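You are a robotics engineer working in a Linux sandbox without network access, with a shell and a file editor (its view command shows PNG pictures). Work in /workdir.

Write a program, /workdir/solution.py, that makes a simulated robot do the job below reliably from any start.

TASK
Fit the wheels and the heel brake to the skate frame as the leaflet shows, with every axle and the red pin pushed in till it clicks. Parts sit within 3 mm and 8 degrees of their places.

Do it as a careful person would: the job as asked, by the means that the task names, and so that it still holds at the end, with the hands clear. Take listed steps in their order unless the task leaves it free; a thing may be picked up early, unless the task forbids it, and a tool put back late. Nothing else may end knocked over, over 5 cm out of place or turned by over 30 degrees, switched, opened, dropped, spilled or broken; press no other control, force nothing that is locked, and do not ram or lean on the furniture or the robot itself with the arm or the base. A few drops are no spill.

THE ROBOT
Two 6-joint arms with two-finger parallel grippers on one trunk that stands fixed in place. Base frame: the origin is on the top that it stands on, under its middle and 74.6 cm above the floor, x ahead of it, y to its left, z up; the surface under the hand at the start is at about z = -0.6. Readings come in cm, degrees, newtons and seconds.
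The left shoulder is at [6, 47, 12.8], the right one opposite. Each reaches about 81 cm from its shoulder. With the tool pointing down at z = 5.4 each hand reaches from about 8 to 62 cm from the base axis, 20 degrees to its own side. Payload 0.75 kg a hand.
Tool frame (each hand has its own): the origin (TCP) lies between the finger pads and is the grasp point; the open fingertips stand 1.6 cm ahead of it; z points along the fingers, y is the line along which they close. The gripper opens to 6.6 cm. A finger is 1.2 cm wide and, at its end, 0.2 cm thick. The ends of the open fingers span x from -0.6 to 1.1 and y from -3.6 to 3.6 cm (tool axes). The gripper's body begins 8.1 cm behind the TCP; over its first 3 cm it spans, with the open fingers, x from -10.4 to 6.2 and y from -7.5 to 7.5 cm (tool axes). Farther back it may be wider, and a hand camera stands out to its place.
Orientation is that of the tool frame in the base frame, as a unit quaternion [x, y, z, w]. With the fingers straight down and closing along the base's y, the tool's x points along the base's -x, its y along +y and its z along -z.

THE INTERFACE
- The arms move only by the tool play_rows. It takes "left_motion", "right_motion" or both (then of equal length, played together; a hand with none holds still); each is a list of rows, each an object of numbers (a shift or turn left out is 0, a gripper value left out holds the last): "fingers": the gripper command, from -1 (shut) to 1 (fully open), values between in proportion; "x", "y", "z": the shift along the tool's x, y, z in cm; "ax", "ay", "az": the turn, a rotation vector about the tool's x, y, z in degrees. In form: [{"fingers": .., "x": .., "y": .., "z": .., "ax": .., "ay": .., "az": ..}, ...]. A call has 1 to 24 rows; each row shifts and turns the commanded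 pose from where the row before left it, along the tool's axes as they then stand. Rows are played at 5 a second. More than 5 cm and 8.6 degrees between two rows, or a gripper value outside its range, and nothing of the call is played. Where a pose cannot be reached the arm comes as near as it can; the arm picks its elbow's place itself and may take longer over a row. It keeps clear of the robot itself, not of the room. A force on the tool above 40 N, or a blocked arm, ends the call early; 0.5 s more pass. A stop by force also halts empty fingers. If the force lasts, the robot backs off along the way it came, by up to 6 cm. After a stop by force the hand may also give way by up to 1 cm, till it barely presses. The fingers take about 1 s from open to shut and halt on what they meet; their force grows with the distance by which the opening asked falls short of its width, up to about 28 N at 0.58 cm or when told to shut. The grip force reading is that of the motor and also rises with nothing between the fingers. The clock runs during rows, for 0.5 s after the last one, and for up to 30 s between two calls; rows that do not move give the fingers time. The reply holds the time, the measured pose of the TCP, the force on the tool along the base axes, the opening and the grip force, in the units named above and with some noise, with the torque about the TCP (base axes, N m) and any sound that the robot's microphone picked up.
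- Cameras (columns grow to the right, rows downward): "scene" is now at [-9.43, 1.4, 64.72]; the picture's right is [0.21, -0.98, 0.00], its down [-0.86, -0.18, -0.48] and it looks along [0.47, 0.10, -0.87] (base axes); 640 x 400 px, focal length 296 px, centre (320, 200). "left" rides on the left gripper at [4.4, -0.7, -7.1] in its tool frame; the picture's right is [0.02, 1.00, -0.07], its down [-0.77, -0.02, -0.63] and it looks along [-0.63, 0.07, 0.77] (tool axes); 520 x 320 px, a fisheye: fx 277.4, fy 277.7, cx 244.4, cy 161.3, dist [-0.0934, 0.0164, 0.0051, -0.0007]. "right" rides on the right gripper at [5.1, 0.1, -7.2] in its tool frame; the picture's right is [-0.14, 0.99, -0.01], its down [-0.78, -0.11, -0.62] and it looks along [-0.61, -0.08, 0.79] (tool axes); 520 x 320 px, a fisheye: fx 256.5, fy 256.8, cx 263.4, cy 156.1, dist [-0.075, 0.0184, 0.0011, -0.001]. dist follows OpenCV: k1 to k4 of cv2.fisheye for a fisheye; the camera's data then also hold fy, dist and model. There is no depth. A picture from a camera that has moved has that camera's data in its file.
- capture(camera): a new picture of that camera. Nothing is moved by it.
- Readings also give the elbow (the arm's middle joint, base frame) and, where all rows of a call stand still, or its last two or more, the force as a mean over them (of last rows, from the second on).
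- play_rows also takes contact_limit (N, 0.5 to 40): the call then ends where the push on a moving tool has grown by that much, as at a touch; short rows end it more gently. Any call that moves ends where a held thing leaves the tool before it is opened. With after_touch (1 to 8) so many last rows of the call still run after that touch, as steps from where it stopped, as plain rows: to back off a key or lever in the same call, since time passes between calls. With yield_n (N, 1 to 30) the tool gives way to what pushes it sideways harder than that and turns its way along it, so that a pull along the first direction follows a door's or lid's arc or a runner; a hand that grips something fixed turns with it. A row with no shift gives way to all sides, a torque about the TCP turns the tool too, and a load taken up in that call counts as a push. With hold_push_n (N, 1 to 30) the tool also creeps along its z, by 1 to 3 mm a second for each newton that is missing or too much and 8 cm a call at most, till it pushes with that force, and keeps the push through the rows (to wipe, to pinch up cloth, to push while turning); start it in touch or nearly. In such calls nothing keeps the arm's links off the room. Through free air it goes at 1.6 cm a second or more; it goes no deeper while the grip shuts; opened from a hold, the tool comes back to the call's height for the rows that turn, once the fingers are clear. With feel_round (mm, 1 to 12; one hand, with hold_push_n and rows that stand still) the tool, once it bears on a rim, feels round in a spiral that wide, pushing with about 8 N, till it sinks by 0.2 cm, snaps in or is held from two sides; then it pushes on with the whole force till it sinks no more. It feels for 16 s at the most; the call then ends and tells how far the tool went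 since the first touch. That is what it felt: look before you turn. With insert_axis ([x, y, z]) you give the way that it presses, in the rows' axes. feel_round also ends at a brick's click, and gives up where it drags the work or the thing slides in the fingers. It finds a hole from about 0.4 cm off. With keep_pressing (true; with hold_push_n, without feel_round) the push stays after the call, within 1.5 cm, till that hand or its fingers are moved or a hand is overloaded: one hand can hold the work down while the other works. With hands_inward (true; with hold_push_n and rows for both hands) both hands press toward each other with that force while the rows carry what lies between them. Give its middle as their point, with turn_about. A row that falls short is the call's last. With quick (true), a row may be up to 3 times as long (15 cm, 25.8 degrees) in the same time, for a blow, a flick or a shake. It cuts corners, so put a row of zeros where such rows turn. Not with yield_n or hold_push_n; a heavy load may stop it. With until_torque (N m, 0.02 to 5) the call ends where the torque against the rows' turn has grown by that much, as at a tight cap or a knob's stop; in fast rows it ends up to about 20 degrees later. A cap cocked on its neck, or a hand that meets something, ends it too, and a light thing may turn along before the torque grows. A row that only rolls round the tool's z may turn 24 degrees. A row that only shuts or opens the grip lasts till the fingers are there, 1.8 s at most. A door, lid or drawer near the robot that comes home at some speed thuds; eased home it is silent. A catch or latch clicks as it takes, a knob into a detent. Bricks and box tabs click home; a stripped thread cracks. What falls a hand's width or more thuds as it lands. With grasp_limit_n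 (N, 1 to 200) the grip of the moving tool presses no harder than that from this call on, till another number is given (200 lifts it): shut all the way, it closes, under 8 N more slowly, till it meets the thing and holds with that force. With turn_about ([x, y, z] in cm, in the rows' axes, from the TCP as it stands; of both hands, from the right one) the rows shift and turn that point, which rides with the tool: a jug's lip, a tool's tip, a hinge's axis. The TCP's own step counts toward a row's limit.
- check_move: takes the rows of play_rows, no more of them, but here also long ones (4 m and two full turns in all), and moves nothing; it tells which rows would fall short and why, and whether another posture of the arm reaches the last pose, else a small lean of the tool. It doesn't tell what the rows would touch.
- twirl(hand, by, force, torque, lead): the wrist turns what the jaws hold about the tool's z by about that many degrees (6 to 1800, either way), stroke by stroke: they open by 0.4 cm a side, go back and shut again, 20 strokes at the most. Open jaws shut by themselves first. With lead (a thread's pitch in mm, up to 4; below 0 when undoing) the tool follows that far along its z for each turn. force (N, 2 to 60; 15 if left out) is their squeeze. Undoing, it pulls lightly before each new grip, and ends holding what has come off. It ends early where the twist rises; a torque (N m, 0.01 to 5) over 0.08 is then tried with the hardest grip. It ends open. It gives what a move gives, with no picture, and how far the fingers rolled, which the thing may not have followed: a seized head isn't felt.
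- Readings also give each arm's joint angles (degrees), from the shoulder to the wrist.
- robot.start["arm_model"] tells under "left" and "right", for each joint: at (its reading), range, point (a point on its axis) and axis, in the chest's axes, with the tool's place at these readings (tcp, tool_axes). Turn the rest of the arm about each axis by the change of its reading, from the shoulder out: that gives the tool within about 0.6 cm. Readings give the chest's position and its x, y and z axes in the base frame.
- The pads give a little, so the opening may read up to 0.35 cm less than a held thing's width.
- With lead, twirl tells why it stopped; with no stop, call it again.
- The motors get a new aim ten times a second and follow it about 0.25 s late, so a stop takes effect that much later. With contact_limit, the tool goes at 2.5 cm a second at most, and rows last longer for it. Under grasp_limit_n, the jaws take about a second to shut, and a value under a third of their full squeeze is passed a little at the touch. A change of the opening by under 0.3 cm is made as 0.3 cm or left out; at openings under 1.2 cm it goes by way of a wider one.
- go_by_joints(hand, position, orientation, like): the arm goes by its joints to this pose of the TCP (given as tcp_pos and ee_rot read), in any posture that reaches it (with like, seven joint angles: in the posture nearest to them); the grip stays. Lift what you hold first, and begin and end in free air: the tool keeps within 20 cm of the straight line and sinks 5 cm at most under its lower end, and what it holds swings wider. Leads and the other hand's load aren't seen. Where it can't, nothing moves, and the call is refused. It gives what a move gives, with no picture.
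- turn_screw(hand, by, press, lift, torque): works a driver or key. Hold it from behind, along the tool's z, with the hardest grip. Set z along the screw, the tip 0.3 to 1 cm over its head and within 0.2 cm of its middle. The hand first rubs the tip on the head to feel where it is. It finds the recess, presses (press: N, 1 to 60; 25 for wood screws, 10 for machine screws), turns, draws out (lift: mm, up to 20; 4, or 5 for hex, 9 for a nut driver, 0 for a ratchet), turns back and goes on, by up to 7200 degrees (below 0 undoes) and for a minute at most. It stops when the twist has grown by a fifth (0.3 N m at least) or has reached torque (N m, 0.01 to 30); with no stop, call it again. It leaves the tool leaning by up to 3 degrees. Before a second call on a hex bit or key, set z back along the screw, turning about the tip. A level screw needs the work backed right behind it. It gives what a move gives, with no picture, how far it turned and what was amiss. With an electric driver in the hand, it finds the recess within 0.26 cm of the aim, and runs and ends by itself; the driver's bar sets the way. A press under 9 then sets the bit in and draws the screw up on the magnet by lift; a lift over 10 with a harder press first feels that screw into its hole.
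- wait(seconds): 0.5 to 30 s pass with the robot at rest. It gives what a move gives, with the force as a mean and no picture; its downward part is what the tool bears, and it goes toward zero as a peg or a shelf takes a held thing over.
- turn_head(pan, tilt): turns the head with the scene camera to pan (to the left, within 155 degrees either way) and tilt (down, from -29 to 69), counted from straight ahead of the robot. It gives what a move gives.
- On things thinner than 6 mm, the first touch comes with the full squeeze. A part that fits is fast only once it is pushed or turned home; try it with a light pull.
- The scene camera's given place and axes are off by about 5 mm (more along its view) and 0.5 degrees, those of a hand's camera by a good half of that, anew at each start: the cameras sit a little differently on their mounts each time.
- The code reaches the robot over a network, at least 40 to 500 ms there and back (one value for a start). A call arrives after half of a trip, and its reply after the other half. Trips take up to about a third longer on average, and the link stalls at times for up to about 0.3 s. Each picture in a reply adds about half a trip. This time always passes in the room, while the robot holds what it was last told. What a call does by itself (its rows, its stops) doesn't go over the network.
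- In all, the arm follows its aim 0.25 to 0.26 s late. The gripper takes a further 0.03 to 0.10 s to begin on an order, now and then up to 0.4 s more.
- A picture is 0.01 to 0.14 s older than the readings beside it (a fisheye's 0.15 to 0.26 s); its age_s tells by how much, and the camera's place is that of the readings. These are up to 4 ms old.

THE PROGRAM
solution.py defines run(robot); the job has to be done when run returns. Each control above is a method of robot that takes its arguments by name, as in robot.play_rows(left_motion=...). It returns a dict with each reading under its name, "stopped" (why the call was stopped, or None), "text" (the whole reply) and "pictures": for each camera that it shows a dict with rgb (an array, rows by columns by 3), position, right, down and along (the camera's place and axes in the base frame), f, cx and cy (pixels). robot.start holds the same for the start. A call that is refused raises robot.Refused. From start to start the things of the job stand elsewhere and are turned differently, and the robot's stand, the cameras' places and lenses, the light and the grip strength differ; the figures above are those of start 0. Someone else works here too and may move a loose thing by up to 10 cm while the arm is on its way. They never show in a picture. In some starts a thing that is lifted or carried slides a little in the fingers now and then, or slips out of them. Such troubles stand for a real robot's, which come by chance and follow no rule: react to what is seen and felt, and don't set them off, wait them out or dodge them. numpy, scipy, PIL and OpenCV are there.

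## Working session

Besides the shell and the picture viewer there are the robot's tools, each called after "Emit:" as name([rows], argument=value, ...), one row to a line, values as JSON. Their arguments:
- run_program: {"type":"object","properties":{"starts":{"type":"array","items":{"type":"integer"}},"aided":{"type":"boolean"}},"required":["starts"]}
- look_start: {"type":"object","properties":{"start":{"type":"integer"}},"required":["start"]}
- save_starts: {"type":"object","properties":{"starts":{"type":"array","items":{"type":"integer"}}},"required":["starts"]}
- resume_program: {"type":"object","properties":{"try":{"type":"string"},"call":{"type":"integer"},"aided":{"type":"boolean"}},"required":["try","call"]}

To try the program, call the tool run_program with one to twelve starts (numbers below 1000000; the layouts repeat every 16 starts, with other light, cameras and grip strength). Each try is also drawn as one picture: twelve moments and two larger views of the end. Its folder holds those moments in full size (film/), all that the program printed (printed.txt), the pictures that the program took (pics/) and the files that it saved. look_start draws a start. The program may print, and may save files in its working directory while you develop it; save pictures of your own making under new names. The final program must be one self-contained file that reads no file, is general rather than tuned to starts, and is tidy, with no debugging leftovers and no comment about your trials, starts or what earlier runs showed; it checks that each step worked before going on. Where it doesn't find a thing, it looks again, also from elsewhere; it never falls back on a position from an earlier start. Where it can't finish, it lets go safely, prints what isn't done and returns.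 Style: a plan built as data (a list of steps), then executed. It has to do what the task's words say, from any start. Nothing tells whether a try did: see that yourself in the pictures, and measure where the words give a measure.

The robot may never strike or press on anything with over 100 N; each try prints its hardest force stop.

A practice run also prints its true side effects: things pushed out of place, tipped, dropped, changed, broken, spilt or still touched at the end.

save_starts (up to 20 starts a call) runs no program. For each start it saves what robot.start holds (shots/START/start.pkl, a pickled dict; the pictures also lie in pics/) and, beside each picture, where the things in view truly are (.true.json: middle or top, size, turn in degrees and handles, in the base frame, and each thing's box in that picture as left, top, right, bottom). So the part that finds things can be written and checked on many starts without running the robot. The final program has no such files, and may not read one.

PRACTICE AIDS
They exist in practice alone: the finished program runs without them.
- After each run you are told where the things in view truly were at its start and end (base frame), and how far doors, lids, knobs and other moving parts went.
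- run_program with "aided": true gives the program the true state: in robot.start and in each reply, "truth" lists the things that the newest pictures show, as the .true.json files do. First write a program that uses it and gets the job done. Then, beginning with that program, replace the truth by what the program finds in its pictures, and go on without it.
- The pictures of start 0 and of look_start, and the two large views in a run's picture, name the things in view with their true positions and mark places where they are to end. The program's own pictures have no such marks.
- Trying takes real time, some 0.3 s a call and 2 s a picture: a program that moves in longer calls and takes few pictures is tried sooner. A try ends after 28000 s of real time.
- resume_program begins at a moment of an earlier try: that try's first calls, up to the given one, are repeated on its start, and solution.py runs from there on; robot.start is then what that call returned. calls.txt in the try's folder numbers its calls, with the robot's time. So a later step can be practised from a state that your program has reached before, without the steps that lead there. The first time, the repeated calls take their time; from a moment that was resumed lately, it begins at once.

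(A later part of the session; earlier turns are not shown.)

```bash
cd /workdir; cat src/f_arm.py src/g_calibration.py
```

```text
# ---------------------------------------------------------------- the arms

class Trouble(Exception):
    """Something did not go as it should."""


class Chain:
    """An arm's links. Its angles: waist, upper arm's lean, elbow, forearm roll, wrist bend, wrist roll."""

    AXES = (Z, Y, Y, Z, Y, Z)
    LOWEST = np.array([-125, -50, 20, -140, 16, -168])
    HIGHEST = np.array([125, 78, 158, 140, 121, 168])

    def __init__(self, model, chest):
        corners = np.array([model["point"][1], model["point"][3], model["point"][5], model["tcp"]])
        self.shoulder = corners[0] + chest
        self.upper, self.fore, self.hand = norm(np.diff(corners, axis=0), axis=1)

    def frames(self, angles):
        """The frame before each joint, and last the tool's."""
        frames = [shift(self.shoulder)]
        for axis, angle, length in zip(self.AXES, angles, (0, self.upper, self.fore, 0, 0, self.hand)):
            frames.append(frames[-1] @ turn(axis * angle) @ shift(Z * length))
        return frames

    def tool(self, angles):
        return self.frames(angles)[-1]

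    def twists(self, angles):
        """The hand's twist for a degree of each joint."""
        return np.vstack([leeway(joint, 0, axis) for joint, axis in zip(self.frames(angles), self.AXES)])

    def levers(self, angles):
        """How far the tool point goes for a radian of each joint."""
        slide, spin = np.hsplit(np.degrees(self.twists(angles)), 2)
        return slide + np.cross(spin, self.tool(angles)[:3, 3])

    def angles(self, tool):
        """The angles for a tool pose; beyond its reach the arm points there, stretched."""
        wrist = carry(tool, -self.hand * Z) - self.shoulder
        elbow = np.arccos(np.clip((wrist @ wrist - self.upper ** 2 - self.fore ** 2) / (2 * self.upper * self.fore), -1, 1))
        lean = (np.arctan2(norm(wrist[:2]), wrist[2])
                - np.arctan2(self.fore * np.sin(elbow), self.upper + self.fore * np.cos(elbow)))
        waist = heading(wrist)
        rest = (turn(Z * waist) @ turn(Y * np.degrees(lean + elbow))).T @ tool
        wrist_angles = (np.arctan2(rest[1, 2], rest[0, 2]), np.arccos(np.clip(rest[2, 2], -1, 1)),
                        np.arctan2(rest[2, 1], -rest[2, 0]))
        return np.r_[waist, np.degrees([lean, elbow, *wrist_angles])]

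    def margin(self, angles):
        return np.minimum(angles - self.LOWEST, self.HIGHEST - angles).min()


class Arm:
    """Moves one arm, making up for the offsets, the friction and the softness of its joints."""

    SLACK = np.array([0.25, 0.4, 0.35, 0.22, 0.2, 0.22])
    STIFFNESS = np.array([120, 350, 330, 140, 250, 13])
    CLOSE_ENOUGH = np.array([0.03, 0.03, 0.04, 0.35, 0.35, 0.35])
    WIDEST = 6.6
    LONGEST_LAG = 5.2

    def __init__(self, robot, side):
        self.robot, self.side = robot, side
        self.chain = Chain(robot.start["arm_model"][side], robot.start["chest position"])
        self.home = np.array([12 if side == "left" else 2, -18, 102, 0, 96, 0])
        self.offsets, self.sag, self.push = np.zeros((3, 6))
        self.slack = self.SLACK
        self.clicks = 0
        self.command = self.note(robot.start)
        self.bracket = self.mount = inv(self.command) @ camera_pose(robot.start["pictures"][side])

    @property
    def angles(self):
        return self.read + self.offsets

    @property
    def pose(self):
        return self.chain.tool(self.angles)

    def balls(self, angles, gap):
        """Middles and radii of balls that stand for the hand and the forearm."""
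        frames = self.chain.frames(angles)
        hand = [(x, side * (gap / 2 + y), 1.68 - back, 0) for side in (-1, 1) for back in (0, 0.7, 1.5, 2.5, 4, 5.7)
                for x in (-0.21 - 0.37 * back, 0.79 + 0.21 * back) for y in (0.1 * back, 0.19 + 0.44 * back)]
        hand += [(-0.5, y, -10, 2.7) for y in (-5.4, -2.7, 0, 2.7, 5.4)]
        hand = np.array(hand + [(0, 0, -14, 4), (-8, 0, -10.5, 2.8), (-5, 0, -13, 2.5), (*self.mount[:3, 3], 2)])
        forearm = np.linspace(frames[2][:3, 3], frames[3][:3, 3], 5)
        return np.vstack([carry(frames[-1], hand[:, :3]), forearm]), np.r_[hand[:, 3], [4] * 5]

    def strength(self, tool, way):
        """The hardest lasting push along a way that the joints' lag allows."""
        return self.LONGEST_LAG / np.abs(self.chain.levers(self.chain.angles(tool)) @ way / self.STIFFNESS).max()

    def note(self, reply):
        tool = pose(Rotation.from_quat(reply[self.side + "_ee_rot"]).as_matrix(), reply[self.side + "_tcp_pos"])
        self.read = self.chain.angles(tool)
        self.gap = reply[self.side + "_finger_gap"]
        self.clicks += any(sound in reply["text"] for sound in ("snap", "click"))
        return tool

    def look(self):
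        view = View(self.robot.capture(camera=self.side)["pictures"][self.side])
        self.read = self.chain.angles(view.pose @ inv(self.bracket))
        view.pose = self.pose @ self.mount
        return view

    def play(self, rows, **options):
        reply = self.robot.play_rows(**{self.side + "_motion": rows}, **options)
        tool = self.note(reply)
        if reply["stopped"] or "as far as" in reply["text"] or "now the measured" in reply["text"]:
            self.command, self.push = tool, np.zeros(6)
            raise Trouble(f"the {self.side} arm stopped: {reply['stopped'] or 'a pose is out of its reach'}")

    def row(self, angles):
        step = difference(inv(self.command) @ self.chain.tool(angles), SAME).round(2)
        self.command = self.command @ moved(SAME, step)
        return dict(zip(("x", "y", "z", "ax", "ay", "az"), step.tolist()))

    def send(self, orders):
        """Commands a series of joint angles."""
        rows = []
        for order in orders:
            step = difference(self.chain.tool(order), self.command)
            pieces = int(max(norm(step[:3]) / 4.4, norm(step[3:]) / 7.8)) + 1
            rows += map(self.row, np.linspace(self.chain.angles(self.command), order, pieces + 1)[1:])
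        rows += [{}] * 2
        for first in range(0, len(rows), 24):
            self.play(rows[first:first + 24])

    def surge(self, force):
        """Adds a force to the push for a moment."""
        steady = self.chain.angles(self.command)
        peak = steady + self.chain.levers(self.angles) @ force / self.STIFFNESS
        self.play([self.row(peak), {}, self.row(steady), {}, {}], quick=True)

    def follow(self, path, force=None):
        """Leads each joint by what its friction takes, and by what a push with that force takes.

        With no force given the hand is in free air, and where it comes to rest tells the joints' sag and slack.
        """
        push = np.zeros(6) if force is None else self.chain.levers(path[-1]) @ force / self.STIFFNESS
        pushes = np.linspace(self.push, push, int(np.abs(push - self.push).max() / 0.8) + 2)[1:]
        path = [*path] + [path[-1]] * (len(pushes) - len(path))
        lead = np.clip(self.chain.angles(self.command) - self.push - self.read - self.sag, -self.slack, self.slack)
        way, orders = np.zeros(6), []
        for row, (before, after) in enumerate(zip([self.angles, *path], path)):
            way = np.where(np.abs(after - before) > 1e-6, np.sign(after - before), way)
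            lead = np.where(way, way * self.slack, 0.7 * lead)
            orders.append(after - self.offsets + self.sag + lead + pushes[min(row, len(pushes) - 1)])
        self.push = push
        far = np.abs(path[-1] - self.angles).max() > 5
        self.send(orders)
        if force is None:
            miss = np.clip(path[-1] - self.angles, -0.8, 0.8) * np.abs(way)
            self.sag = self.sag + (0.75 if far else 0.5) * miss
            self.slack = np.clip(self.slack + (0.05 if far else 0.2) * miss * way, 0.4 * self.SLACK, 2.5 * self.SLACK)

    def paced(self, corners, speed):
        """Joint angles row by row along a path, easing in and out."""
        corners = np.array(corners)
        marks = np.r_[0, np.cumsum(self.lengths(corners) + 1e-9)]
        strides = np.array([0.1])
        while strides.sum() < marks[-1]:
            rows = np.arange(len(strides) + 1)
            strides = np.minimum(np.minimum(0.8 * (rows + 1), 0.1 * (rows[::-1] + 1) ** 2), speed)
        places = np.cumsum(strides) * marks[-1] / strides.sum()
        return np.transpose([np.interp(places, marks, joint) for joint in corners.T])

    def lengths(self, path):
        """How long each piece of a path is, turns counted in."""
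        tools = [self.chain.tool(angles) for angles in path]
        steps = np.array([difference(after, before) for before, after in zip(tools, tools[1:])])
        return np.max([norm(steps[:, :3], axis=1), 0.55 * norm(steps[:, 3:], axis=1),
                       0.4 * np.abs(np.diff(path, axis=0)).max(axis=1)], axis=0)

    def line(self, goal):
        """The joint angles along a straight way; joints that are as good as there stay put."""
        tool = self.pose
        step = difference(goal, tool)
        parts = np.linspace(0, 1, int(norm(step[:3])) + 2)
        path = np.array([self.chain.angles(moved(tool, part * step)) for part in parts])
        if min(map(self.chain.margin, path)) < min(-3, self.chain.margin(path[0]) - 0.5):
            raise Trouble(f"the {self.side} arm doesn't reach that far")
        if norm(step[:3]) > 0.6:
            return path
        change, levers = path[-1] - path[0], self.chain.levers(path[-1])
        spared = change[3:] * (np.abs(change) < self.CLOSE_ENOUGH)[3:]
        change += np.r_[np.linalg.solve(levers[:3].T, spared @ levers[3:]), -spared]
        return [path[0], path[0] + change * (np.abs(change) >= self.CLOSE_ENOUGH)]

    def slide(self, goal, speed=1.2, force=None):
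        self.follow(self.paced(self.line(goal), speed), force)

    def settle(self, goal, within, loose=ORIGIN):
        """Goes to a pose in free air and corrects till it is there; a miss along `loose` counts less."""
        for attempt in range(7):
            miss, askew = np.split(difference(goal, self.pose), 2)
            if max(norm(miss - 0.6 * (miss @ loose) * loose), norm(askew) / 10) < within + 0.008 * attempt:
                return
            self.slide(goal)

    def set_gap(self, gap):
        self.play([{"fingers": float(np.interp(gap, (0, self.WIDEST), (-1, 1)))}, {}, {}])


class Calibration:
    """A Kalman filter over what the readings leave out, fed by the hand cameras' pictures.

    For each arm: steady offsets of its joints, offsets that wander with its posture, and how its
    camera sits. Last: the shift and the yaw of the skate frame from where it was first seen.
    """

    STEADY = np.array([1.2, 0.6, 0.6, 2.5, 2.0, 3.2])
    WANDER = np.array([0.06, 0.06, 0.08, 0.15, 0.15, 0.15])
    CAMERA = np.array([0.3, 0.3, 0.35, 0.35, 0.35, 0.35])
    FRAME = np.array([1.0, 1.0, 0.5, 0.6])

    def __init__(self, arms, frame):
        self.blocks = dict(zip(arms, np.arange(36).reshape(2, 3, 6)))
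        self.postures = {arm: arm.read for arm in arms}
        self.first = self.pose = frame
        self.state = np.zeros(40)
        self.spread = np.diag(np.hstack([self.STEADY, self.WANDER, self.CAMERA] * 2 + [self.FRAME]) ** 2)

    def see_fingers(self, arm, view):
        slopes = np.zeros((40, 6))
        slopes[self.blocks[arm][2]] = -leeway(view.pose, 1, 1)
        return self.update(arm, view, fingers(arm.gap), arm.pose, slopes, Shape(), 0.55)

    def see_frame(self, arm, view, shape, screen):
        steady, wander, camera = self.blocks[arm]
        kept = 0.97 * np.exp(-norm(arm.read - self.postures[arm]) / 40)
        self.postures[arm] = arm.read
        self.state[wander] *= kept
        self.spread[wander] *= kept
        self.spread[:, wander] *= kept
        self.spread[wander, wander] += (1 - kept ** 2) * self.WANDER ** 2
        self.apply(arm, view)
        slopes = np.zeros((40, 6))
        slopes[steady] = slopes[wander] = -arm.chain.twists(arm.angles)
        slopes[camera] = -leeway(view.pose, 1, 1)
        slopes[-4:] = leeway(self.pose, 1, Z)
        return self.update(arm, view, shape, self.pose, slopes, screen, 0.45)

    def update(self, arm, view, shape, guess, slopes, screen, least):
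        """Fits the shape with the leeway that the state's spread gives it; tells whether it was seen."""
        root = np.linalg.cholesky(self.spread)
        mixes, sizes, twists = np.linalg.svd(np.vstack([root.T @ slopes, leeway(arm.pose, 0.02, 0.12)]), False)
        fit = view.fit(shape, guess, sizes[:, None] * twists, screen)
        if fit.share < least or fit.seen < 40:
            return False
        gain = root @ mixes[:40]
        self.state += gain @ fit.mix
        self.spread += np.diag(0.05 * gain @ fit.mix) ** 2 - gain @ (np.eye(6) - fit.spread) @ gain.T
        self.apply(arm, view)
        return True

    def apply(self, looking, view):
        for arm, block in self.blocks.items():
            steady, wander, camera = self.state[block]
            arm.offsets, arm.mount = steady + wander, arm.bracket @ moved(SAME, camera)
        self.pose = moved(self.first, np.r_[self.state[-4:-1], self.state[-1] * Z])
        view.pose = looking.pose @ looking.mount
```

```bash
cd /workdir; cat src/h_bench.py src/i_job.py
```

```text
# ---------------------------------------------------------------- the bench

class Room:
    """Obstacles for one arm, and the ways past them."""

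    def __init__(self, arm, obstacles, gap, load=None):
        self.arm, self.gap = arm, gap
        self.planes = np.vstack([planes for planes, _, _ in obstacles.solids])
        self.starts = np.cumsum([0] + [len(planes) for planes, _, _ in obstacles.solids[:-1]])
        self.load = carry(load.local, load.shape.samples[::17, 0]) if load else np.zeros((0, 3))

    def clearance(self, angles):
        middles, radii = self.arm.balls(angles, self.gap)
        middles = np.vstack([middles, carry(self.arm.chain.tool(angles), self.load)])
        heights = middles @ self.planes[:, :3].T + self.planes[:, 3]
        return (np.maximum.reduceat(heights, self.starts, axis=1).min(axis=1) - np.pad(radii, (0, len(self.load)))).min()

    def cost(self, tools, room=1.0):
        """How awkward these poses are, with this much room wanted; infinite if one can't be taken."""
        tilt = angle_between(tools[0][:3, 2], -Z)
        if tilt > 100:
            return np.inf
        angles = np.array([self.arm.chain.angles(tool) for tool in tools])
        margin = self.arm.chain.margin(angles - self.arm.offsets)
        if margin < 0 or np.ptp(angles, axis=0).max() > 60:
            return np.inf
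        clearance = min(map(self.clearance, angles)) / room
        if clearance < 0.1:
            return np.inf
        return (tilt / 35) ** 2 + 4 * max(1 - margin / 25, 0) ** 2 + 1 / min(clearance, 1) + (angles[0, 5] / 200) ** 2

    def raised(self, angles, height):
        """The posture with the arm swung up at the shoulder, till the tool is about that high."""
        reach = self.arm.chain.tool(angles)[:3, 3] - self.arm.chain.shoulder
        rise = height - reach[2] - self.arm.chain.shoulder[2]
        straight_up = self.arm.chain.angles(shift(Z * rise) @ self.arm.chain.tool(angles))
        if self.arm.chain.margin(straight_up) > 5 and np.abs(straight_up - angles).max() < 70:
            return straight_up
        return angles - np.eye(6)[1] * np.degrees(rise / norm(reach[:2]))

    def route(self, goal):
        """Joint angles along the first way that keeps well off everything, else along the best."""
        now, home = self.arm.angles, self.arm.home
        top = max(self.arm.chain.tool(angles)[2, 3] for angles in (now, goal))
        tucked = [np.r_[angles[0], 5, 95, home[3:]] for angles in (now, goal)]
        routes = [[now, goal]] + [[now, self.raised(now, top + rise), *between, self.raised(goal, top + rise), goal]
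                                  for between in ([], tucked) for rise in (2, 5, 9, 14, 20)]
        rated = []
        for corners in routes:
            path = np.array(corners)
            for _ in range(4):
                cuts = np.stack([0.8 * path[:-1] + 0.2 * path[1:], 0.2 * path[:-1] + 0.8 * path[1:]], 1)
                path = np.vstack([now, cuts.reshape(-1, 6), goal])
            marks = np.r_[0, np.cumsum(self.arm.lengths(path))]
            places = np.linspace(0, marks[-1], int(marks[-1] / 1.5) + 2)
            path = np.transpose([np.interp(places, marks, joint) for joint in path.T])
            if self.arm.chain.margin(path) < min(self.arm.chain.margin(path[[0, -1]]), 0) - 1:
                continue
            gaps = np.array([self.clearance(angles) for angles in path])
            wanted = np.minimum(np.minimum(gaps[0] + 0.2 * places, gaps[-1] + 0.2 * places[::-1]) - 0.3, 2.2)
            lack = (wanted - gaps).max()
            if lack <= 0:
                return path
            if gaps.min() > min(gaps[0], gaps[-1], 1.0) - 0.2:
                rated.append((lack, path))
        if not rated:
            raise Trouble(f"no free way for the {self.arm.side} arm")
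        return min(rated, key=lambda entry: entry[0])[1]


class Bench:
    """The arms and the things on the table: finds the things, and moves the arms among them."""

    HEAD_TURNS = [(5, 54), (28, 55), (-25, 55), (0, 68), (0, 42)]
    TABLE_LEVEL = -0.5

    def __init__(self, robot):
        self.robot = robot
        self.arms = [Arm(robot, side) for side in ("left", "right")]
        self.frame, self.rack, self.rest, self.holder = make_frame(), make_rack(), make_rest(), Holder()
        self.parts = [self.holder, Pad(), *self.rack.parts, *self.rest.parts]
        self.things = [self.frame, make_leaflet(), self.rack, self.rest, *self.parts]
        self.calibration = None
        head = robot.start["pictures"]["scene"]["position"]
        circle = carry(UPRIGHT, spokes(12))
        posts = [(ORIGIN, head, 3), (-Z, 2.5 * Z, 6.5)]
        posts += [(arm.chain.shoulder - 14 * Z, arm.chain.shoulder + 3 * Z, 8) for arm in self.arms]
        self.body = Shape(solids=[convex(np.vstack([foot + radius * circle, top + radius * circle]))
                                  for foot, top, radius in posts])

    @property
    def level(self):
        return self.frame.pose[2, 3] if self.frame.found else self.TABLE_LEVEL

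    def load(self, arm):
        return next((part for part in self.parts if part.bearer is arm), None)

    def others(self, *without):
        return join(thing.shape.bulk().at(thing.pose) for thing in self.things if thing.found and thing not in without)

    def screen(self, thing):
        """What may hide a thing."""
        return self.others(thing, *thing.contents) + join(fingers(arm.gap).bulk().at(arm.pose) for arm in self.arms)

    def room(self, arm, gap=None, without=None):
        """The arm's room with what it holds, or for its bare hand at a part."""
        load = None if without else self.load(arm)
        bounds = Shape(solids=[(np.array([plane]), ORIGIN, np.inf) for plane in ((0, 0, 1, -self.level), (0, 1, 0, 66))])
        return Room(arm, self.others(load, without) + self.body + bounds, arm.gap if gap is None else gap, load)

    def travel(self, arm, goal):
        angles = goal if goal.ndim == 1 else arm.chain.angles(goal)
        if np.abs(angles - arm.angles).max() > 0.5:
            arm.follow(arm.paced(self.room(arm).route(angles), 4))

    def park(self, *arms):
        for arm in arms:
            if np.abs(arm.angles - arm.home).max() > 10:
                self.travel(arm, arm.home)

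    def go(self, arm, goal):
        self.park(*(other for other in self.arms if other is not arm))
        self.travel(arm, goal)

    def viewpoint(self, arm, point, distance, yaw=None):
        """The cost and the tool's pose of the handiest clear view of a point, looking along about that yaw."""
        room, eye = self.room(arm, arm.WIDEST), arm.mount[:3, 3]
        aim = shift(-eye - distance * unit(FINGERTIP + 0.5 * X - eye))
        outward = point - arm.chain.shoulder
        lean_axis = unit(np.cross(outward, Z))
        views = []
        for swing, lean in itertools.product(range(-90, 91, 15), range(-30, 61, 10)):
            tool = shift(point) @ turn(lean * lean_axis) @ turn(Z * (swing + (heading(outward) if yaw is None else yaw))) @ DOWN @ aim
            views.append((room.cost([tool], 15) + (swing / (90 if yaw is None else 20)) ** 2, tool))
        return min(views, key=lambda view: view[0])

    def look_at(self, arm, point, distance, yaw=None):
        cost, tool = self.viewpoint(arm, point, distance, yaw)
        if cost == np.inf:
            raise Trouble(f"the {arm.side} hand has no place to look from")
        self.go(arm, tool)
        return arm.look()

    def find(self, thing, view):
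        """Searches a whole picture for a thing on the table; tells whether it is there."""
        screen, shape, best = self.screen(thing), thing.whole(), (0, None)
        turns = (1, 1, 10) if isinstance(thing, Part) else (0, 0, 3)
        for posture in thing.postures:
            marks = [(colours, carry(posture, points)) for colours, points in thing.marks]
            for place, lookalike in itertools.product(view.spot(marks, self.level, screen, 3), thing.lookalikes):
                fit = view.fit(shape, place @ lookalike @ posture, leeway(place, (0.6, 0.6, 0.3), turns), screen)
                colour = np.mean([view.coloured(colours, carry(fit.pose, points), screen) for colours, points in thing.marks])
                if fit.share > 0.45 and colour > 0.45:
                    usual = 0.06 * (posture is thing.postures[0])
                    best = max(best, (fit.merit + colour + usual, fit.pose), key=lambda entry: entry[0])
        if best[1] is None:
            return False
        if thing is self.frame:
            self.calibration = Calibration(self.arms, best[1])
        thing.put(best[1], self.calibration)
        thing.seen_close = False
        if thing.contents:
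            thing.sort(view)
        return True

    def survey(self, wanted):
        """Looks with the scene camera for the things whose places are not known, till the wanted are found."""
        self.park(*self.arms)
        for pan, tilt in self.HEAD_TURNS:
            self.robot.turn_head(pan=pan, tilt=tilt)
            view = View(self.robot.capture(camera="scene")["pictures"]["scene"])
            if self.frame.found:
                fit = view.fit(self.frame.shape, self.frame.pose, leeway(view.pose, 0.7, 0.5), self.screen(self.frame))
                view.pose = self.frame.pose @ inv(fit.pose) @ view.pose
            elif not self.find(self.frame, view):
                continue
            for thing in self.things:
                if thing.bearer is None:
                    self.find(thing, view)
            if all(thing.found for thing in wanted):
                return
        raise Trouble("can't find the " + ", ".join(thing.name for thing in wanted if not thing.found))

    def see_frame(self, arm, view):
        return self.calibration.see_frame(arm, view, self.frame.shape, self.screen(self.frame))

    def calibrate(self, arm):
        """Shows a hand's camera its own fingers, and the frame from several sides."""
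        side = np.sign(arm.chain.shoulder[1])
        good = 0
        for place, yaw, distance in ((8, -70, 30), (11, 0, 21), (3, -90, 19), (0, -10, 19), (8, -45, 25), (10, -110, 22)):
            point = carry(self.frame.pose, (0, side * place - 2, 4))
            view = self.look_at(arm, point, distance, heading(self.frame.pose[:, 0]) + side * yaw)
            self.calibration.see_fingers(arm, view)
            good += self.see_frame(arm, view)
            if good == 4:
                return
        raise Trouble(f"the {arm.side} camera doesn't make out the frame")

    def refit(self, thing, view, shifts, turns):
        """Corrects a thing's pose by a picture; tells whether it was there."""
        screen = self.screen(thing)
        fit = view.fit(thing.whole(), thing.pose, leeway(shift(thing.pose[:3, 3]), shifts, turns), screen)
        colours, points = thing.marks[0]
        if fit.share < 0.5 or view.coloured(colours, carry(fit.pose, points), screen) < 0.3 * isinstance(thing, Part):
            return False
        thing.put(fit.pose)
        return True

    def locate(self, part, view):
        """Finds a loose part in a hand's picture, where it was or elsewhere; else it counts as lost."""
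        stand = part.bearer if isinstance(part.bearer, Stand) else None
        base = stand or part
        doubt = 0.3 if base.seen_close else 0.7
        if not (self.refit(base, view, (doubt, doubt, 0.2), (0.4, 0.4, 6 * doubt)) or self.find(base, view)):
            base.bearer = None
        elif stand:
            if not stand.seen_close:
                stand.sort(view)
            if not (self.refit(part, view, (0.2, 0.2, 0.1), 2) or self.find(part, view)):
                part.bearer = None
        if not part.found:
            raise Trouble(f"the {part.name} is not where it was")
        base.seen_close = True


# ---------------------------------------------------------------- the job

class Step:
    """One line of the leaflet: which part goes where on which thing."""

    def __init__(self, part, where, onto, seat):
        self.part, self.where, self.onto, self.seat = part, where, onto, seat

    def __str__(self):
        return f"{self.part} {self.where}"


def make_plan():
    wheels = zip((4, 3, 2, 1), ("white", "orange", "orange", "white"))
    hub = {number: shift(0, y, AXLE_HEIGHT) for number, y in enumerate(AXLE_PLACES, 1)}
    return [*(Step(f"{colour} wheel", f"into place {number}", "skate frame", hub[number]) for number, colour in wheels),
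            *(Step("gold axle", f"through wheel {number}", "skate frame", hub[number] @ shift(-FRAME_SIDE * X))
              for number in (1, 2, 3)),
            Step("brake holder", "onto the heel", "skate frame", HOLDER_SEAT),
            Step("black axle", "through the holder and wheel 4", "skate frame", hub[4] @ shift(-HOLDER_SIDE * X)),
            Step("brake pad", "into the holder", "brake holder", shift(POCKET_FLOOR * Z)),
            Step("red pin", "through the holder and the pad", "brake holder", shift(-HOLDER_SIDE, 0, PIN_HEIGHT))]


class Fitter:
    """Carries out one step of the plan."""

    HOVER = shift(1.5, 0, -6.5)
    SPARE_GAP = 1.6

    def __init__(self, bench, step):
        self.bench, self.step = bench, step
        self.base = next(thing for thing in bench.things if thing.name == step.onto)
        self.part = self.arm = self.grip = self.pick = self.place = None

    def seat(self, distance=0, part=None):
        """The part's pose at this distance before its seat."""
        return self.base.pose @ self.step.seat @ shift(-distance * (part or self.part).way)

    def goal(self, distance):
        return self.seat(distance) @ inv(self.part.local)

    @property
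    def way(self):
        return self.seat()[:3, :3] @ self.part.way

    def choose(self, parts):
        """Picks the part, the arm and the grip that are handiest both where the part is and at its seat."""
        options = []
        for part, arm in itertools.product(parts, self.bench.arms):
            room = self.bench.room(arm, without=part)
            here, seat, before = part.pose, self.seat(0, part), self.seat(part.free[0], part)
            for grip in part.grips:
                room.gap = grip.width + self.SPARE_GAP
                holds = [twin @ grip.pose for twin in part.twins]
                picks = [room.cost([here @ hold, here @ hold @ self.HOVER, shift(4 * Z) @ here @ hold]) for hold in holds]
                if min(picks) < np.inf:
                    room.gap = grip.width + 0.8
                    places = [room.cost([seat @ hold, before @ hold, seat @ hold @ shift(-3 * Z)]) for hold in holds]
                    options.append((min(picks) + min(places) + grip.cost, part, arm, grip,
                                    holds[np.argmin(picks)], holds[np.argmin(places)]))
        cost, *choice = min(options, key=lambda option: option[0], default=[np.inf])
        if cost == np.inf:
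            raise Trouble(f"no hand can take the {self.step.part} to its place")
        self.part, self.arm, self.grip, self.pick, self.place = choice

    def fetch(self):
        bench = self.bench
        parts = [part for part in bench.parts if part.name == self.step.part and not part.fitted]
        if not all(part.found for part in parts):
            bench.survey(parts)
        self.choose(parts)
        base = self.part.bearer if isinstance(self.part.bearer, Stand) else self.part
        if not base.seen_close:
            self.arm.set_gap(Arm.WIDEST)
            view = bench.look_at(self.arm, base.pose[:3, 3], 18 if base is self.part else 27)
            if base is self.part:
                bench.find(base, view)
            bench.locate(self.part, view)
            self.choose(parts)
        self.grasp()

    def grasp(self):
        bench, arm, part = self.bench, self.arm, self.part
        arm.set_gap(self.grip.width + self.SPARE_GAP)
        bench.go(arm, part.pose @ self.pick @ self.HOVER)
        for back, within in ((2.8, 0.2), (0, 0.12), (0, 0.1)):
            before = part.pose
            bench.locate(part, arm.look())
            change = difference(part.pose, before)
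            if norm(change[:3]) > 0.4 + 0.5 * back or norm(change[3:]) > 10:
                arm.slide(before @ self.pick @ shift(-6 * Z))
                raise Trouble(f"the {part.name} has moved")
            arm.settle(part.pose @ self.pick @ shift(-back * Z), within)
        slip = difference(inv(arm.pose) @ part.pose @ self.pick, SAME) * [1, 0, 1, 0, 1, 0]
        arm.set_gap(0)
        if abs(arm.gap + 0.15 - self.grip.width) > 0.45:
            raise Trouble(f"the fingers missed the {part.name}")
        part.bearer, part.local = arm, moved(SAME, slip) @ inv(self.place)
        arm.slide(shift(4 * Z) @ arm.pose, 0.6, ORIGIN)
        self.check_hold(arm.look())

    def check_hold(self, view):
        """Sees how the part sits in the fingers."""
        arm, part = self.arm, self.part
        if arm.gap < self.grip.width - 0.7:
            part.bearer = None
            raise Trouble(f"the {part.name} slipped out of the fingers")
        firm, slid = (view.fit(part.shape, part.pose, leeway(arm.pose @ shift(FINGERTIP), *play), self.bench.screen(part))
                      for play in (((0.08, 0.03, 0.08), (0.7, 0.8, 0.7)), ((0.4, 0.03, 0.4), (3, 10, 3))))
        fit = slid if slid.merit > firm.merit + 0.08 else firm
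        if fit.share > 0.45:
            part.put(fit.pose)

    def watch(self):
        view = self.arm.look()
        self.bench.see_frame(self.arm, view)
        if self.base is not self.bench.frame:
            self.bench.refit(self.base, view, 0.04, 0.25)
        self.check_hold(view)

    def short_of(self, distance):
        return difference(self.goal(distance), self.arm.pose)[:3] @ self.way

    def feel_round(self, reach):
        """Circles outward and back, bearing lightly on what is in the way."""
        arm = self.arm
        middle = self.goal(max(self.short_of(0) - 0.45, -0.15))
        across = np.linalg.svd([self.way])[2][1:]
        radii = reach * np.interp(np.arange(44), (0, 24, 38, 43), (0.2, 1, 0.5, 0))
        phases = np.radians(40) * np.arange(44)
        offsets = (radii * [np.cos(phases), np.sin(phases)]).T @ across
        arm.follow([arm.chain.angles(shift(offset) @ middle) for offset in offsets], ORIGIN)

    def advance(self, distance):
        """Moves the part on through a tight place, feeling for it where the part sits up."""
        for reach, force in ((0, 0), (0, 1.5), (0.12, 0), (0.22, 0), (0.32, 0)):
            if reach:
                self.feel_round(reach)
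            self.arm.slide(self.goal(distance), 0.25, force * self.way)
            self.watch()
            if self.short_of(distance) < 0.25:
                return
        raise Trouble(f"the {self.part.name} doesn't go in")

    def push_home(self, arm, goal):
        """Pushes harder and harder till the part clicks."""
        clicks, lasting = arm.clicks, arm.strength(goal, self.way)
        for force in range(2, 33, 3):
            if force < lasting + 3:
                arm.slide(goal, 0.25, min(force, lasting) * self.way)
            else:
                arm.surge((force - lasting) * self.way)
            self.part.clicked = arm.clicks > clicks
            if self.part.clicked or difference(arm.pose, goal)[:3] @ self.way > 0.6:
                break
        arm.slide(arm.pose, force=ORIGIN)

    def press_home(self):
        """Presses on a pin's head with the shut fingers of the hand that is better placed for it."""
        bench, options = self.bench, []
        for arm in bench.arms:
            room = bench.room(arm, 0, self.part)
            for press in self.part.presses:
                poses = [shift(-1.5 * self.way) @ self.seat(self.outstanding()) @ press, self.seat() @ press]
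                options.append((room.cost(poses) - min(arm.strength(poses[1], self.way), 30), arm, *poses))
        cost, arm, before, goal = min(options, key=lambda option: option[0])
        if cost == np.inf:
            raise Trouble(f"no hand can press on the {self.part.name}")
        bench.go(arm, before)
        bench.see_frame(arm, arm.look())
        arm.set_gap(0)
        arm.settle(shift(self.way) @ before, 0.15, self.way)
        self.push_home(arm, goal)
        arm.slide(before, 0.6, ORIGIN)
        self.inspect(arm)

    def outstanding(self):
        return difference(self.seat(), self.part.pose)[:3] @ self.way

    def insert(self):
        arm, part = self.arm, self.part
        self.bench.go(arm, self.goal(part.free[0]))
        self.watch()
        arm.settle(self.goal(part.free[1]), 0.15, self.way)
        self.watch()
        arm.settle(self.goal(part.free[1]), 0.07, self.way)
        for distance in part.tight:
            self.advance(distance)
        for force in (0, 2, 4, 6):
            if self.short_of(0) > 0.8:
                arm.slide(self.goal(0.3), 0.25, force * self.way)

    def release(self):
        arm, part = self.arm, self.part
        part.put(self.seat(self.outstanding() if part.clicks and not part.clicked else 0), self.base)
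        arm.set_gap(self.grip.width + 0.8)
        arm.slide(arm.pose @ shift(-3 * Z), 0.8, ORIGIN)
        self.inspect(arm)

    def inspect(self, arm):
        arm.set_gap(Arm.WIDEST)
        view = arm.look()
        self.bench.see_frame(arm, view)
        self.bench.refit(self.part, view, 0.2, 2)

    def carry_out(self):
        self.fetch()
        self.insert()
        self.release()
        if self.part.clicks and not self.part.clicked:
            self.press_home()
        self.part.fitted = True


def run(robot):
    bench = Bench(robot)
    bench.survey(bench.things)
    for arm in reversed(bench.arms):
        bench.calibrate(arm)
    for step in make_plan():
        for attempt in range(3):
            fitter = Fitter(bench, step)
            try:
                fitter.carry_out()
                break
            except Trouble as trouble:
                print(step, str(trouble)[:90])
                robot.wait(seconds=3)
                if fitter.arm is None or fitter.arm.gap > 0.7 and fitter.part.bearer is fitter.arm:
                    return
                fitter.part.bearer = None
                fitter.arm.set_gap(6.6)
                fitter.arm.slide(shift(3 * Z) @ fitter.arm.pose)
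        else:
            return
```

```bash
cd /workdir; cat dev/hook.py dev/show.py dev/tools.py dev/fake.py dev/acc.py; cat /tmp/p.py
```

```text
# ======== dev only: tracing
import pickle as _pk, time as _tm, sys as _sys
np.set_printoptions(precision=2,suppress=True,linewidth=200)
_S=dict(n=0,truth=[],bench=None,t=0,depth=0,pic=0,F={}); _FITS=[]; _OUT=open('trace.txt','w')
def _f(v): return ' '.join('%.2f'%x for x in np.ravel(v))
def _tr(*a): print('%4d'%_S['n'],' '*_S['depth'],*a,file=_OUT,flush=True)
class _Robot:
    def __init__(s,r): s._r=r; s.start=r.start; s.Refused=r.Refused
    def __getattr__(s,name):
        def call(**kw):
            try: r=getattr(s._r,name)(**kw)
            except Exception as e: _tr('REFUSED',name,e); raise
            _S['n']+=1; _S['t']=r.get('time_s',_S['t'])
            if name=='capture': _S['truth']=r.get('truth',[]); _S['pic']+=1
            if 'left_force' in r: _S['F']={h:r.get(h+'_mean force',r[h+'_force']) for h in('left','right')}; _S['G']={h:r[h+'_gripper_force'] for h in('left','right')}
            odd=[l for l in r['text'].split('\n') if not l.startswith(('time_s','left_','right_','chest','head pan','left joints','right joints','truth'))]
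            if odd and name!='capture' and odd!=['every row is in reach']: _tr('  !!',' | '.join(odd)[:400])
            return r
        return call
def _true(part):
    c=carry(part.pose,(part.shape.samples[:,0].min(0)+part.shape.samples[:,0].max(0))/2)
    T=[t for t in _S['truth'] if t['name']==part.name]
    if not T: return ''
    t=min(T,key=lambda t:norm(c-t['centre'])); F=_S['bench'].frame.pose
    return 'est-true %s yaw %.1f tilt %s'%(_f((c-t['centre'])@F[:3,:3]),(heading(part.pose[:,0])-t['yaw'])%180-90,t['tilt'])
def _wrap(cls,name,after=None,before=None):
    f=getattr(cls,name,None)
    if f is None: return
    def g(s,*a,**k):
        if before: _tr(name,before(s,*a,**k))
        _S['depth']+=1
        try: r=f(s,*a,**k)
        except Trouble as e:
            if not hasattr(e,'told'): e.told=1; _tr('TROUBLE',e)
            raise
        finally: _S['depth']-=1
        if after:
            t=after(s,r,*a,**k)
            if t: _tr(name+':',t)
        return r
    setattr(cls,name,g)
_fit=View.fit
def _fit2(s,shape,guess,twists,screen=Shape(),**k):
    r=_fit(s,shape,guess,twists,screen,**k); who=_sys._getframe(1).f_code.co_name
    if who!='find':
        _FITS.append(dict(pic=_S['pic'],who=who,cam=s.pose,shape=(shape.samples,shape.solids),guess=guess,twists=twists,screen=screen.solids,pose=r.pose,share=r.share))
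        _tr('fit#%d'%(len(_FITS)-1),who,'share %.2f seen %d mix %.1f'%(r.share,r.seen,norm(r.mix) if r.mix is not None else -1))
    return r
View.fit=_fit2
def _state(s):
    d=difference(inv(s.seat())@s.part.pose,SAME); h=difference(s.part.local@s.place@shift(FINGERTIP),shift(FINGERTIP))
    return 'at %s | hand %s gap %.2f %s'%(_f(d),_f(h),s.arm.gap,_true(s.part))
_wrap(Arm,'slide',lambda s,r,goal,speed=1,force=None:None if force is None else 'miss %s force %.0f read %s'%(_f(difference(s.pose,goal)[:3]@_S['bench'].frame.pose[:3,:3]),norm(force),s and _S['F'][s.side]))
_wrap(Arm,'surge',lambda s,r,f:'+%.0f read %s'%(norm(f),_S['F'][s.side]))
_wrap(Arm,'settle',lambda s,r,goal,*a:'miss %s'%_f(difference(s.pose,goal)))
_wrap(Arm,'set_gap',lambda s,r,g,**k:'%.2f -> %.2f (%.0f N)'%(g,s.gap,_S['G'][s.side]) if g==0 else None)
_wrap(Bench,'travel',lambda s,r,arm,goal,*a:'%s q %s at %s'%(arm.side,arm.angles.round().astype(int),arm.pose[:3,3].round(1)))
_wrap(Bench,'find',lambda s,r,t,v,*a:'%s %s'%(t.name,r and (_f(t.pose[:3,3]),_f(t.pose[2,:3]),_true(t))))
_wrap(Bench,'locate',lambda s,r,t,v,*a:'%s %s %s'%(t.name,_f(t.pose[:3,3]),_true(t)))
_wrap(Bench,'calibrate',lambda s,r,a:'%s %s frame %s'%(a.side,_f(s.calibration.state[s.calibration.blocks[a][::2]]),_f(s.frame.pose[:3,3])))
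_wrap(Fitter,'choose',lambda s,r,*a,**k:'%s %s tilt pick %.0f place %.0f width %.1f'%(s.arm.side,s.part.pose[:3,3].round(1),angle_between((s.part.pose@s.pick)[:3,2],-Z),angle_between((s.seat()@s.place)[:3,2],-Z),s.grip.width))
_wrap(Fitter,'check_hold',lambda s,r,*a,**k:_state(s))
for _n in ('advance','feel_round','push_home','release','grasp','press_home'): _wrap(Fitter,_n,None,lambda s,*a,**k:str([x for x in a if np.isscalar(x)]))
_wrap(Fitter,'inspect',lambda s,r,*a,**k:'at %s %s'%(_f(difference(inv(s.seat())@s.part.pose,SAME)),_true(s.part)))
_wrap(Fitter,'carry_out',None,lambda s:'======== %s t=%.0f cpu=%.0f'%(s.step,_S['t'],_tm.process_time()))
_init=Bench.__init__
def _init2(s,r): _S['bench']=s; _init(s,r)
Bench.__init__=_init2
_run=run
def run(robot):
    try: _run(_Robot(robot))
    finally:
        _pk.dump(_FITS,open('fits.pkl','wb')); _tr('END t=%.0f cpu=%.0f'%(_S['t'],_tm.process_time()))
# show.py RUN cols scale fit-numbers... : overlays of logged fits -> /tmp/a.png
exec(open('/workdir/dev/tools.py').read())
d=glob.glob('/workdir/runs/'+sys.argv[1])[0]; F=pickle.load(open(d+'/fits.pkl','rb')); ims=[]
if os.path.exists('/tmp/a.png'): os.remove('/tmp/a.png')
P=sorted(glob.glob(d+'/pics/*.png'),key=lambda p:int(os.path.basename(p).split('_')[0])); P=[p for p in P if '/000_' not in p]
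for k in map(int,sys.argv[4:]):
    f=F[k]; v=View(loadpic(P[f['pic']-1])); v.pose=f['cam']
    ims.append(draw(v,[Shape(*f['shape']).at(f['pose'])],Shape(solids=f['screen']),float(sys.argv[3]),label='#%d %s %s %.2f'%(k,f['pic'],f['who'],f['share'])))
sheet(ims,int(sys.argv[2]))
import json,pickle,glob,sys,os,time
for f in sorted(glob.glob('/workdir/src/*.py')): exec(compile(open(f).read(),f,'exec'))
np.set_printoptions(precision=2,suppress=True,linewidth=170)
def loadpic(path):
    j=json.load(open(path[:-4]+'.json')); j['rgb']=cv2.imread(path)[...,::-1]; return j
def draw(v,items,screen=Shape(),sc=2,edges=False,label='',crop=None):
    im=cv2.resize((255*(v.rgb[...,::-1]/255)**.75).astype(np.uint8),None,fx=sc,fy=sc,interpolation=cv2.INTER_CUBIC)
    if edges:
        for p in (v.edges+.5)*sc: im[min(int(p[1]),im.shape[0]-1),min(int(p[0]),im.shape[1]-1)]=(255,255,0)
    for s in items:
        P,A=v.outline(s,screen)
        if not len(P): continue
        _,miss,tr=v.match(P,A)
        for p,m,t in zip((v.project(P)+.5)*sc,miss,tr):
            cv2.circle(im,(int(p[0]),int(p[1])),1 if sc>=2 else 0,(0,255,0) if abs(m)<1.2 and t>.3 else (0,0,255),-1)
    if crop is not None:
        c,w,h=crop; im=cv2.getRectSubPix(im,(int(w*sc),int(h*sc)),tuple(float(round(x*sc))+.5 for x in c))
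    if v.fisheye is not None: im=np.ascontiguousarray(im[::-1,::-1])
    cv2.putText(im,label,(4,14),0,.5,(0,255,255),1)
    return im
def sheet(ims,cols,out='/tmp/a.png'):
    h=max(i.shape[0] for i in ims); w=max(i.shape[1] for i in ims)
    M=np.zeros(((len(ims)+cols-1)//cols*h,cols*w,3),np.uint8)
    for k,i in enumerate(ims): M[k//cols*h:k//cols*h+i.shape[0],k%cols*w:k%cols*w+i.shape[1]]=i
    cv2.imwrite(out,M)
def measure(build,par,obs,fixed=(),its=6,sig=.3,tols=None):
    """bundle adjustment of a shape's dimensions. obs: list of [view, pose, twists, screen]"""
    names=[k for k in par if k not in fixed]; par=dict(par); p0=dict(par); mixes=[np.zeros(len(o[2])) for o in obs]
    for it in range(its):
        tol=(tols or [2,1.5,1.2,1,.8,.8,.8,.8,.8,.8])[it]
        S=build(**par); tree=cKDTree(S.samples[:,0]); D=[]
        key=lambda s:np.c_[s.samples[:,0],.3*s.samples[:,1]]
        for k in names:
            S2=build(**{**par,k:par[k]+.004}); d,i=cKDTree(key(S2)).query(key(S)); dd=(S2.samples[i,0]-S.samples[:,0])
            t=S.samples[:,2]; n=S.samples[:,1]; dd-=t*(dd*t).sum(1)[:,None]; c=~t.any(1); dd[c]=n[c]*(dd[c]*n[c]).sum(1)[:,None]
            dd/=.004; dd[norm(dd,axis=1)>4]=0; D.append(dd)
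        D=np.array(D); Hs=np.eye(len(names))/sig**2; g=np.array([p0[k]-par[k] for k in names])/sig**2; keep=[]; sh=[]
        for o,mix in zip(obs,mixes):
            v,T,tw,scr=o[:4]; P,A=v.outline(S.at(T),scr,2.0); i=tree.query(carry(inv(T),P))[1]
            ac,miss,tr=v.match(P,A); w=.3*tr/(1+(miss/tol/1.5)**2)**2; sh.append((np.minimum(1.5*tr,1)*np.exp(-.5*(miss/1.1)**2)).mean())
            Jp=((v.project(P+.01*D[:,i]@T[:3,:3].T)-v.project(P))/.01*ac).sum(2); Jx=(v.flow(P,tw)*ac).sum(2)
            Hx=inv((Jx*w)@Jx.T+np.eye(len(tw))); B=(Jp*w)@Jx.T; gx=(Jx*w)@miss-mix
            Hs+=(Jp*w)@Jp.T-B@Hx@B.T; g+=(Jp*w)@miss-B@Hx@gx; keep.append((Hx,B,gx,P.mean(0)))
        d=np.linalg.solve(Hs,g)
        for k,x in zip(names,d): par[k]+=x
        for o,mix,(Hx,B,gx,m) in zip(obs,mixes,keep):
            dx=Hx@(gx-B.T@d); mix+=dx; s,w=np.split(dx@o[2],2); o[1]=shift(s+np.cross(w,m))@turn(np.degrees(w),m)@o[1]
    sd=dict(zip(names,np.sqrt(np.diag(inv(Hs)))))
    print('share',np.mean(sh).round(3)); print(', '.join('%s=%.3f'%(k,par[k])+('(%.2f)'%sd[k] if sd.get(k,0)>.015 else '') for k in par))
    return par
def rpose(r,h): return pose(Rotation.from_quat(r[h+'_ee_rot']).as_matrix(),r[h+'_tcp_pos'])
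def shots(path):
    L=pickle.load(open(path,'rb')); last=None
    for i,e in enumerate(L):
        if 'left_tcp_pos' in e[2]: last=e[2]
        for h,p in e[2]['pictures'].items(): yield i,h,p,last
def cview(o):
    v=View(o['pic']); v.pose=o['cam']; return v
def truth(s):
    return json.load(open(f'/workdir/shots/{s}/pics/000_scene.true.json'))['things']
PAL=dict(pale=(220,220,220),green=(60,120,60),wood=(70,120,160),orange=(0,128,255),gold=(0,255,255),red=(0,0,255),blue=(255,80,0),dark=(30,30,30))
def paint(rgb):
    o=np.zeros(rgb.shape,np.uint8)
    for k,m in colour_masks(rgb).items(): o[m]=PAL[k]
    return o
def parked(s,k=1):
    if s in (3,7,9): return pickle.load(open(f'/workdir/runs/007_start{s}/scene.pkl','rb'))['pictures']['scene']
    return pickle.load(open(f'/workdir/dev/scene{s}.pkl','rb'))[k]
def fitlog(d):
    F=pickle.load(open(d+'/fits.pkl','rb')); P=sorted(glob.glob(d+'/pics/*.png'),key=lambda p:int(os.path.basename(p).split('_')[0])); P=[p for p in P if '/000_' not in p]
    for f in F: f['path']=P[f['pic']-1]
    return F
def fview(f):
    v=View(loadpic(f['path'])); v.pose=f['cam']; return v
# offline planner check from the true places of each layout (no pictures)
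exec(open('/workdir/dev/tools.py').read()); exec(open('/workdir/dev/frames.py').read())
class R: pass
def mkbench(s):
    r=R(); r.start=pickle.load(open(f'/workdir/shots/{s}/start.pkl','rb')); b=Bench(r); f=FRAMES[s%16]
    T=max((truth(s),truth((s+16)%32)),key=len); lv=[t for t in T if t['name']=='wheel rack'][0]['foot_top_z'][0]
    b.calibration=Calibration(b.arms,standing((f[0],f[1],lv),f[3])); b.frame.put(b.calibration.pose,b.calibration)
    for t in T:
        g=standing((*t['centre'][:2],lv),t['yaw']+90)
        o={'skate leaflet':(b.things[1],(-9.55,0,0)),'wheel rack':(b.rack,ORIGIN),'axle rest':(b.rest,ORIGIN),'brake holder':(b.holder,(0,-2.7,0)),'brake pad':(b.parts[1],ORIGIN)}.get(t['name'])
        if o: o[0].put(g@shift(o[1]),b.calibration)
    for a in b.arms: a.read=a.home*1.
    return b
if __name__=='__main__':
  for s in map(int,sys.argv[1:]):
    b=mkbench(s); out=[]; t0=time.time()
    def mv(a,T):
        q=a.chain.angles(T); p=b.room(a).route(q); a.read=q; return a.lengths(p).sum()
    for step in make_plan():
        f=Fitter(b,step); parts=[p for p in b.parts if p.name==step.part and not p.fitted]
        try:
            if not parts[0].found: raise Trouble('unknown')
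            f.choose(parts); a,p=f.arm,f.part; a.gap=f.grip.width+1.6
            tp=angle_between((p.pose@f.pick)[:3,2],-Z); mv(a,p.pose@f.pick@f.HOVER); m1=a.chain.margin(a.chain.angles(p.pose@f.pick))
            a.read=a.chain.angles(shift(4*Z)@p.pose@f.pick); p.bearer,p.local=a,inv(f.place); a.gap=f.grip.width
            mv(a,f.goal(p.free[0])); m=a.chain.margin(a.read); out.append('%s%.0f/%.0f(%.0f,%.0f)'%(a.side[0],tp,angle_between(a.pose[:3,2],-Z),m1,m))
            a.read=a.chain.angles(f.goal(0)@shift(-3*Z))
        except Trouble as e: out.append('[%s]'%e); p=f.part=f.part or parts[0]
        p.put(f.seat(),f.base); p.fitted=True
    print(s,'%.0fs'%(time.time()-t0),*out)
# error of the estimated part pose just before insertion, against its true final place
import sys,glob,re,numpy as np
np.set_printoptions(precision=2,suppress=True,linewidth=200)
R={}
for d in sorted(sum((glob.glob('/workdir/runs/'+g) for g in sys.argv[1:]),[])):
    for blk in open(d+'/trace.txt').read().split('======== ')[1:]:
        if 'advance' not in blk or 'inspect:' not in blk: continue
        pre=[l for l in blk.split('advance')[0].split('\n') if 'check_hold:' in l][-1]; fin=[l for l in blk.split('\n') if 'inspect:' in l][-1]
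        try: g=lambda l,k:np.array(l.split(k)[1].split()[:3],float); e=g(pre,'est-true')-g(fin,'est-true')+g(fin,' at ')
        except Exception: continue
        R.setdefault(' '.join(blk.split()[:2]),[]).append(np.r_[e,'feel' in blk])
for k,v in R.items():
    v=np.array(v); print(k,len(v),'mean',v.mean(0),'sd',v.std(0)[:3],'feel:',v[v[:,3]>0][:,:3].round(2).tolist())
exec(open('/workdir/dev/tools.py').read())
ims=[]
for s in (1,3,4,6,7,8,9,10):
    v=View(parked(s)); screen=Shape(); items=[]; out=[]; t0=time.time()
    for th in [Frame('f',frame_shape()),Thing('l',leaflet_shape()),make_rack(),make_rest(),Holder('h',holder_shape()),Pad('p',pad_shape())]:
        sh=th.whole(); L=Lookout(v,screen,-.5); C=L.spot(sh,th.postures,False,3); best=(0,None,0,0,0)
        for i,c in enumerate(C):
            for g in th.alike(c)[:2]:
                f=v.fit(sh,g,leeway(shift(carry(g,sh.middle)),(.6,.6,.3),(0,0,3) if not isinstance(th,Part) else (1,1,10)),screen); col=v.coloured(sh,f.pose,screen)
                best=max(best,(f.merit+col,f.pose,i,f.share,col),key=lambda e:e[0])
        items.append(sh.at(best[1])); screen+=items[-1].bulk(); out.append('%d %.2f %.2f |'%best[2:])
    print(s,'%.1fs'%(time.time()-t0),*out); ims.append(draw(v,items,sc=1,crop=((320,170),560,300)))
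sheet(ims,3)
```

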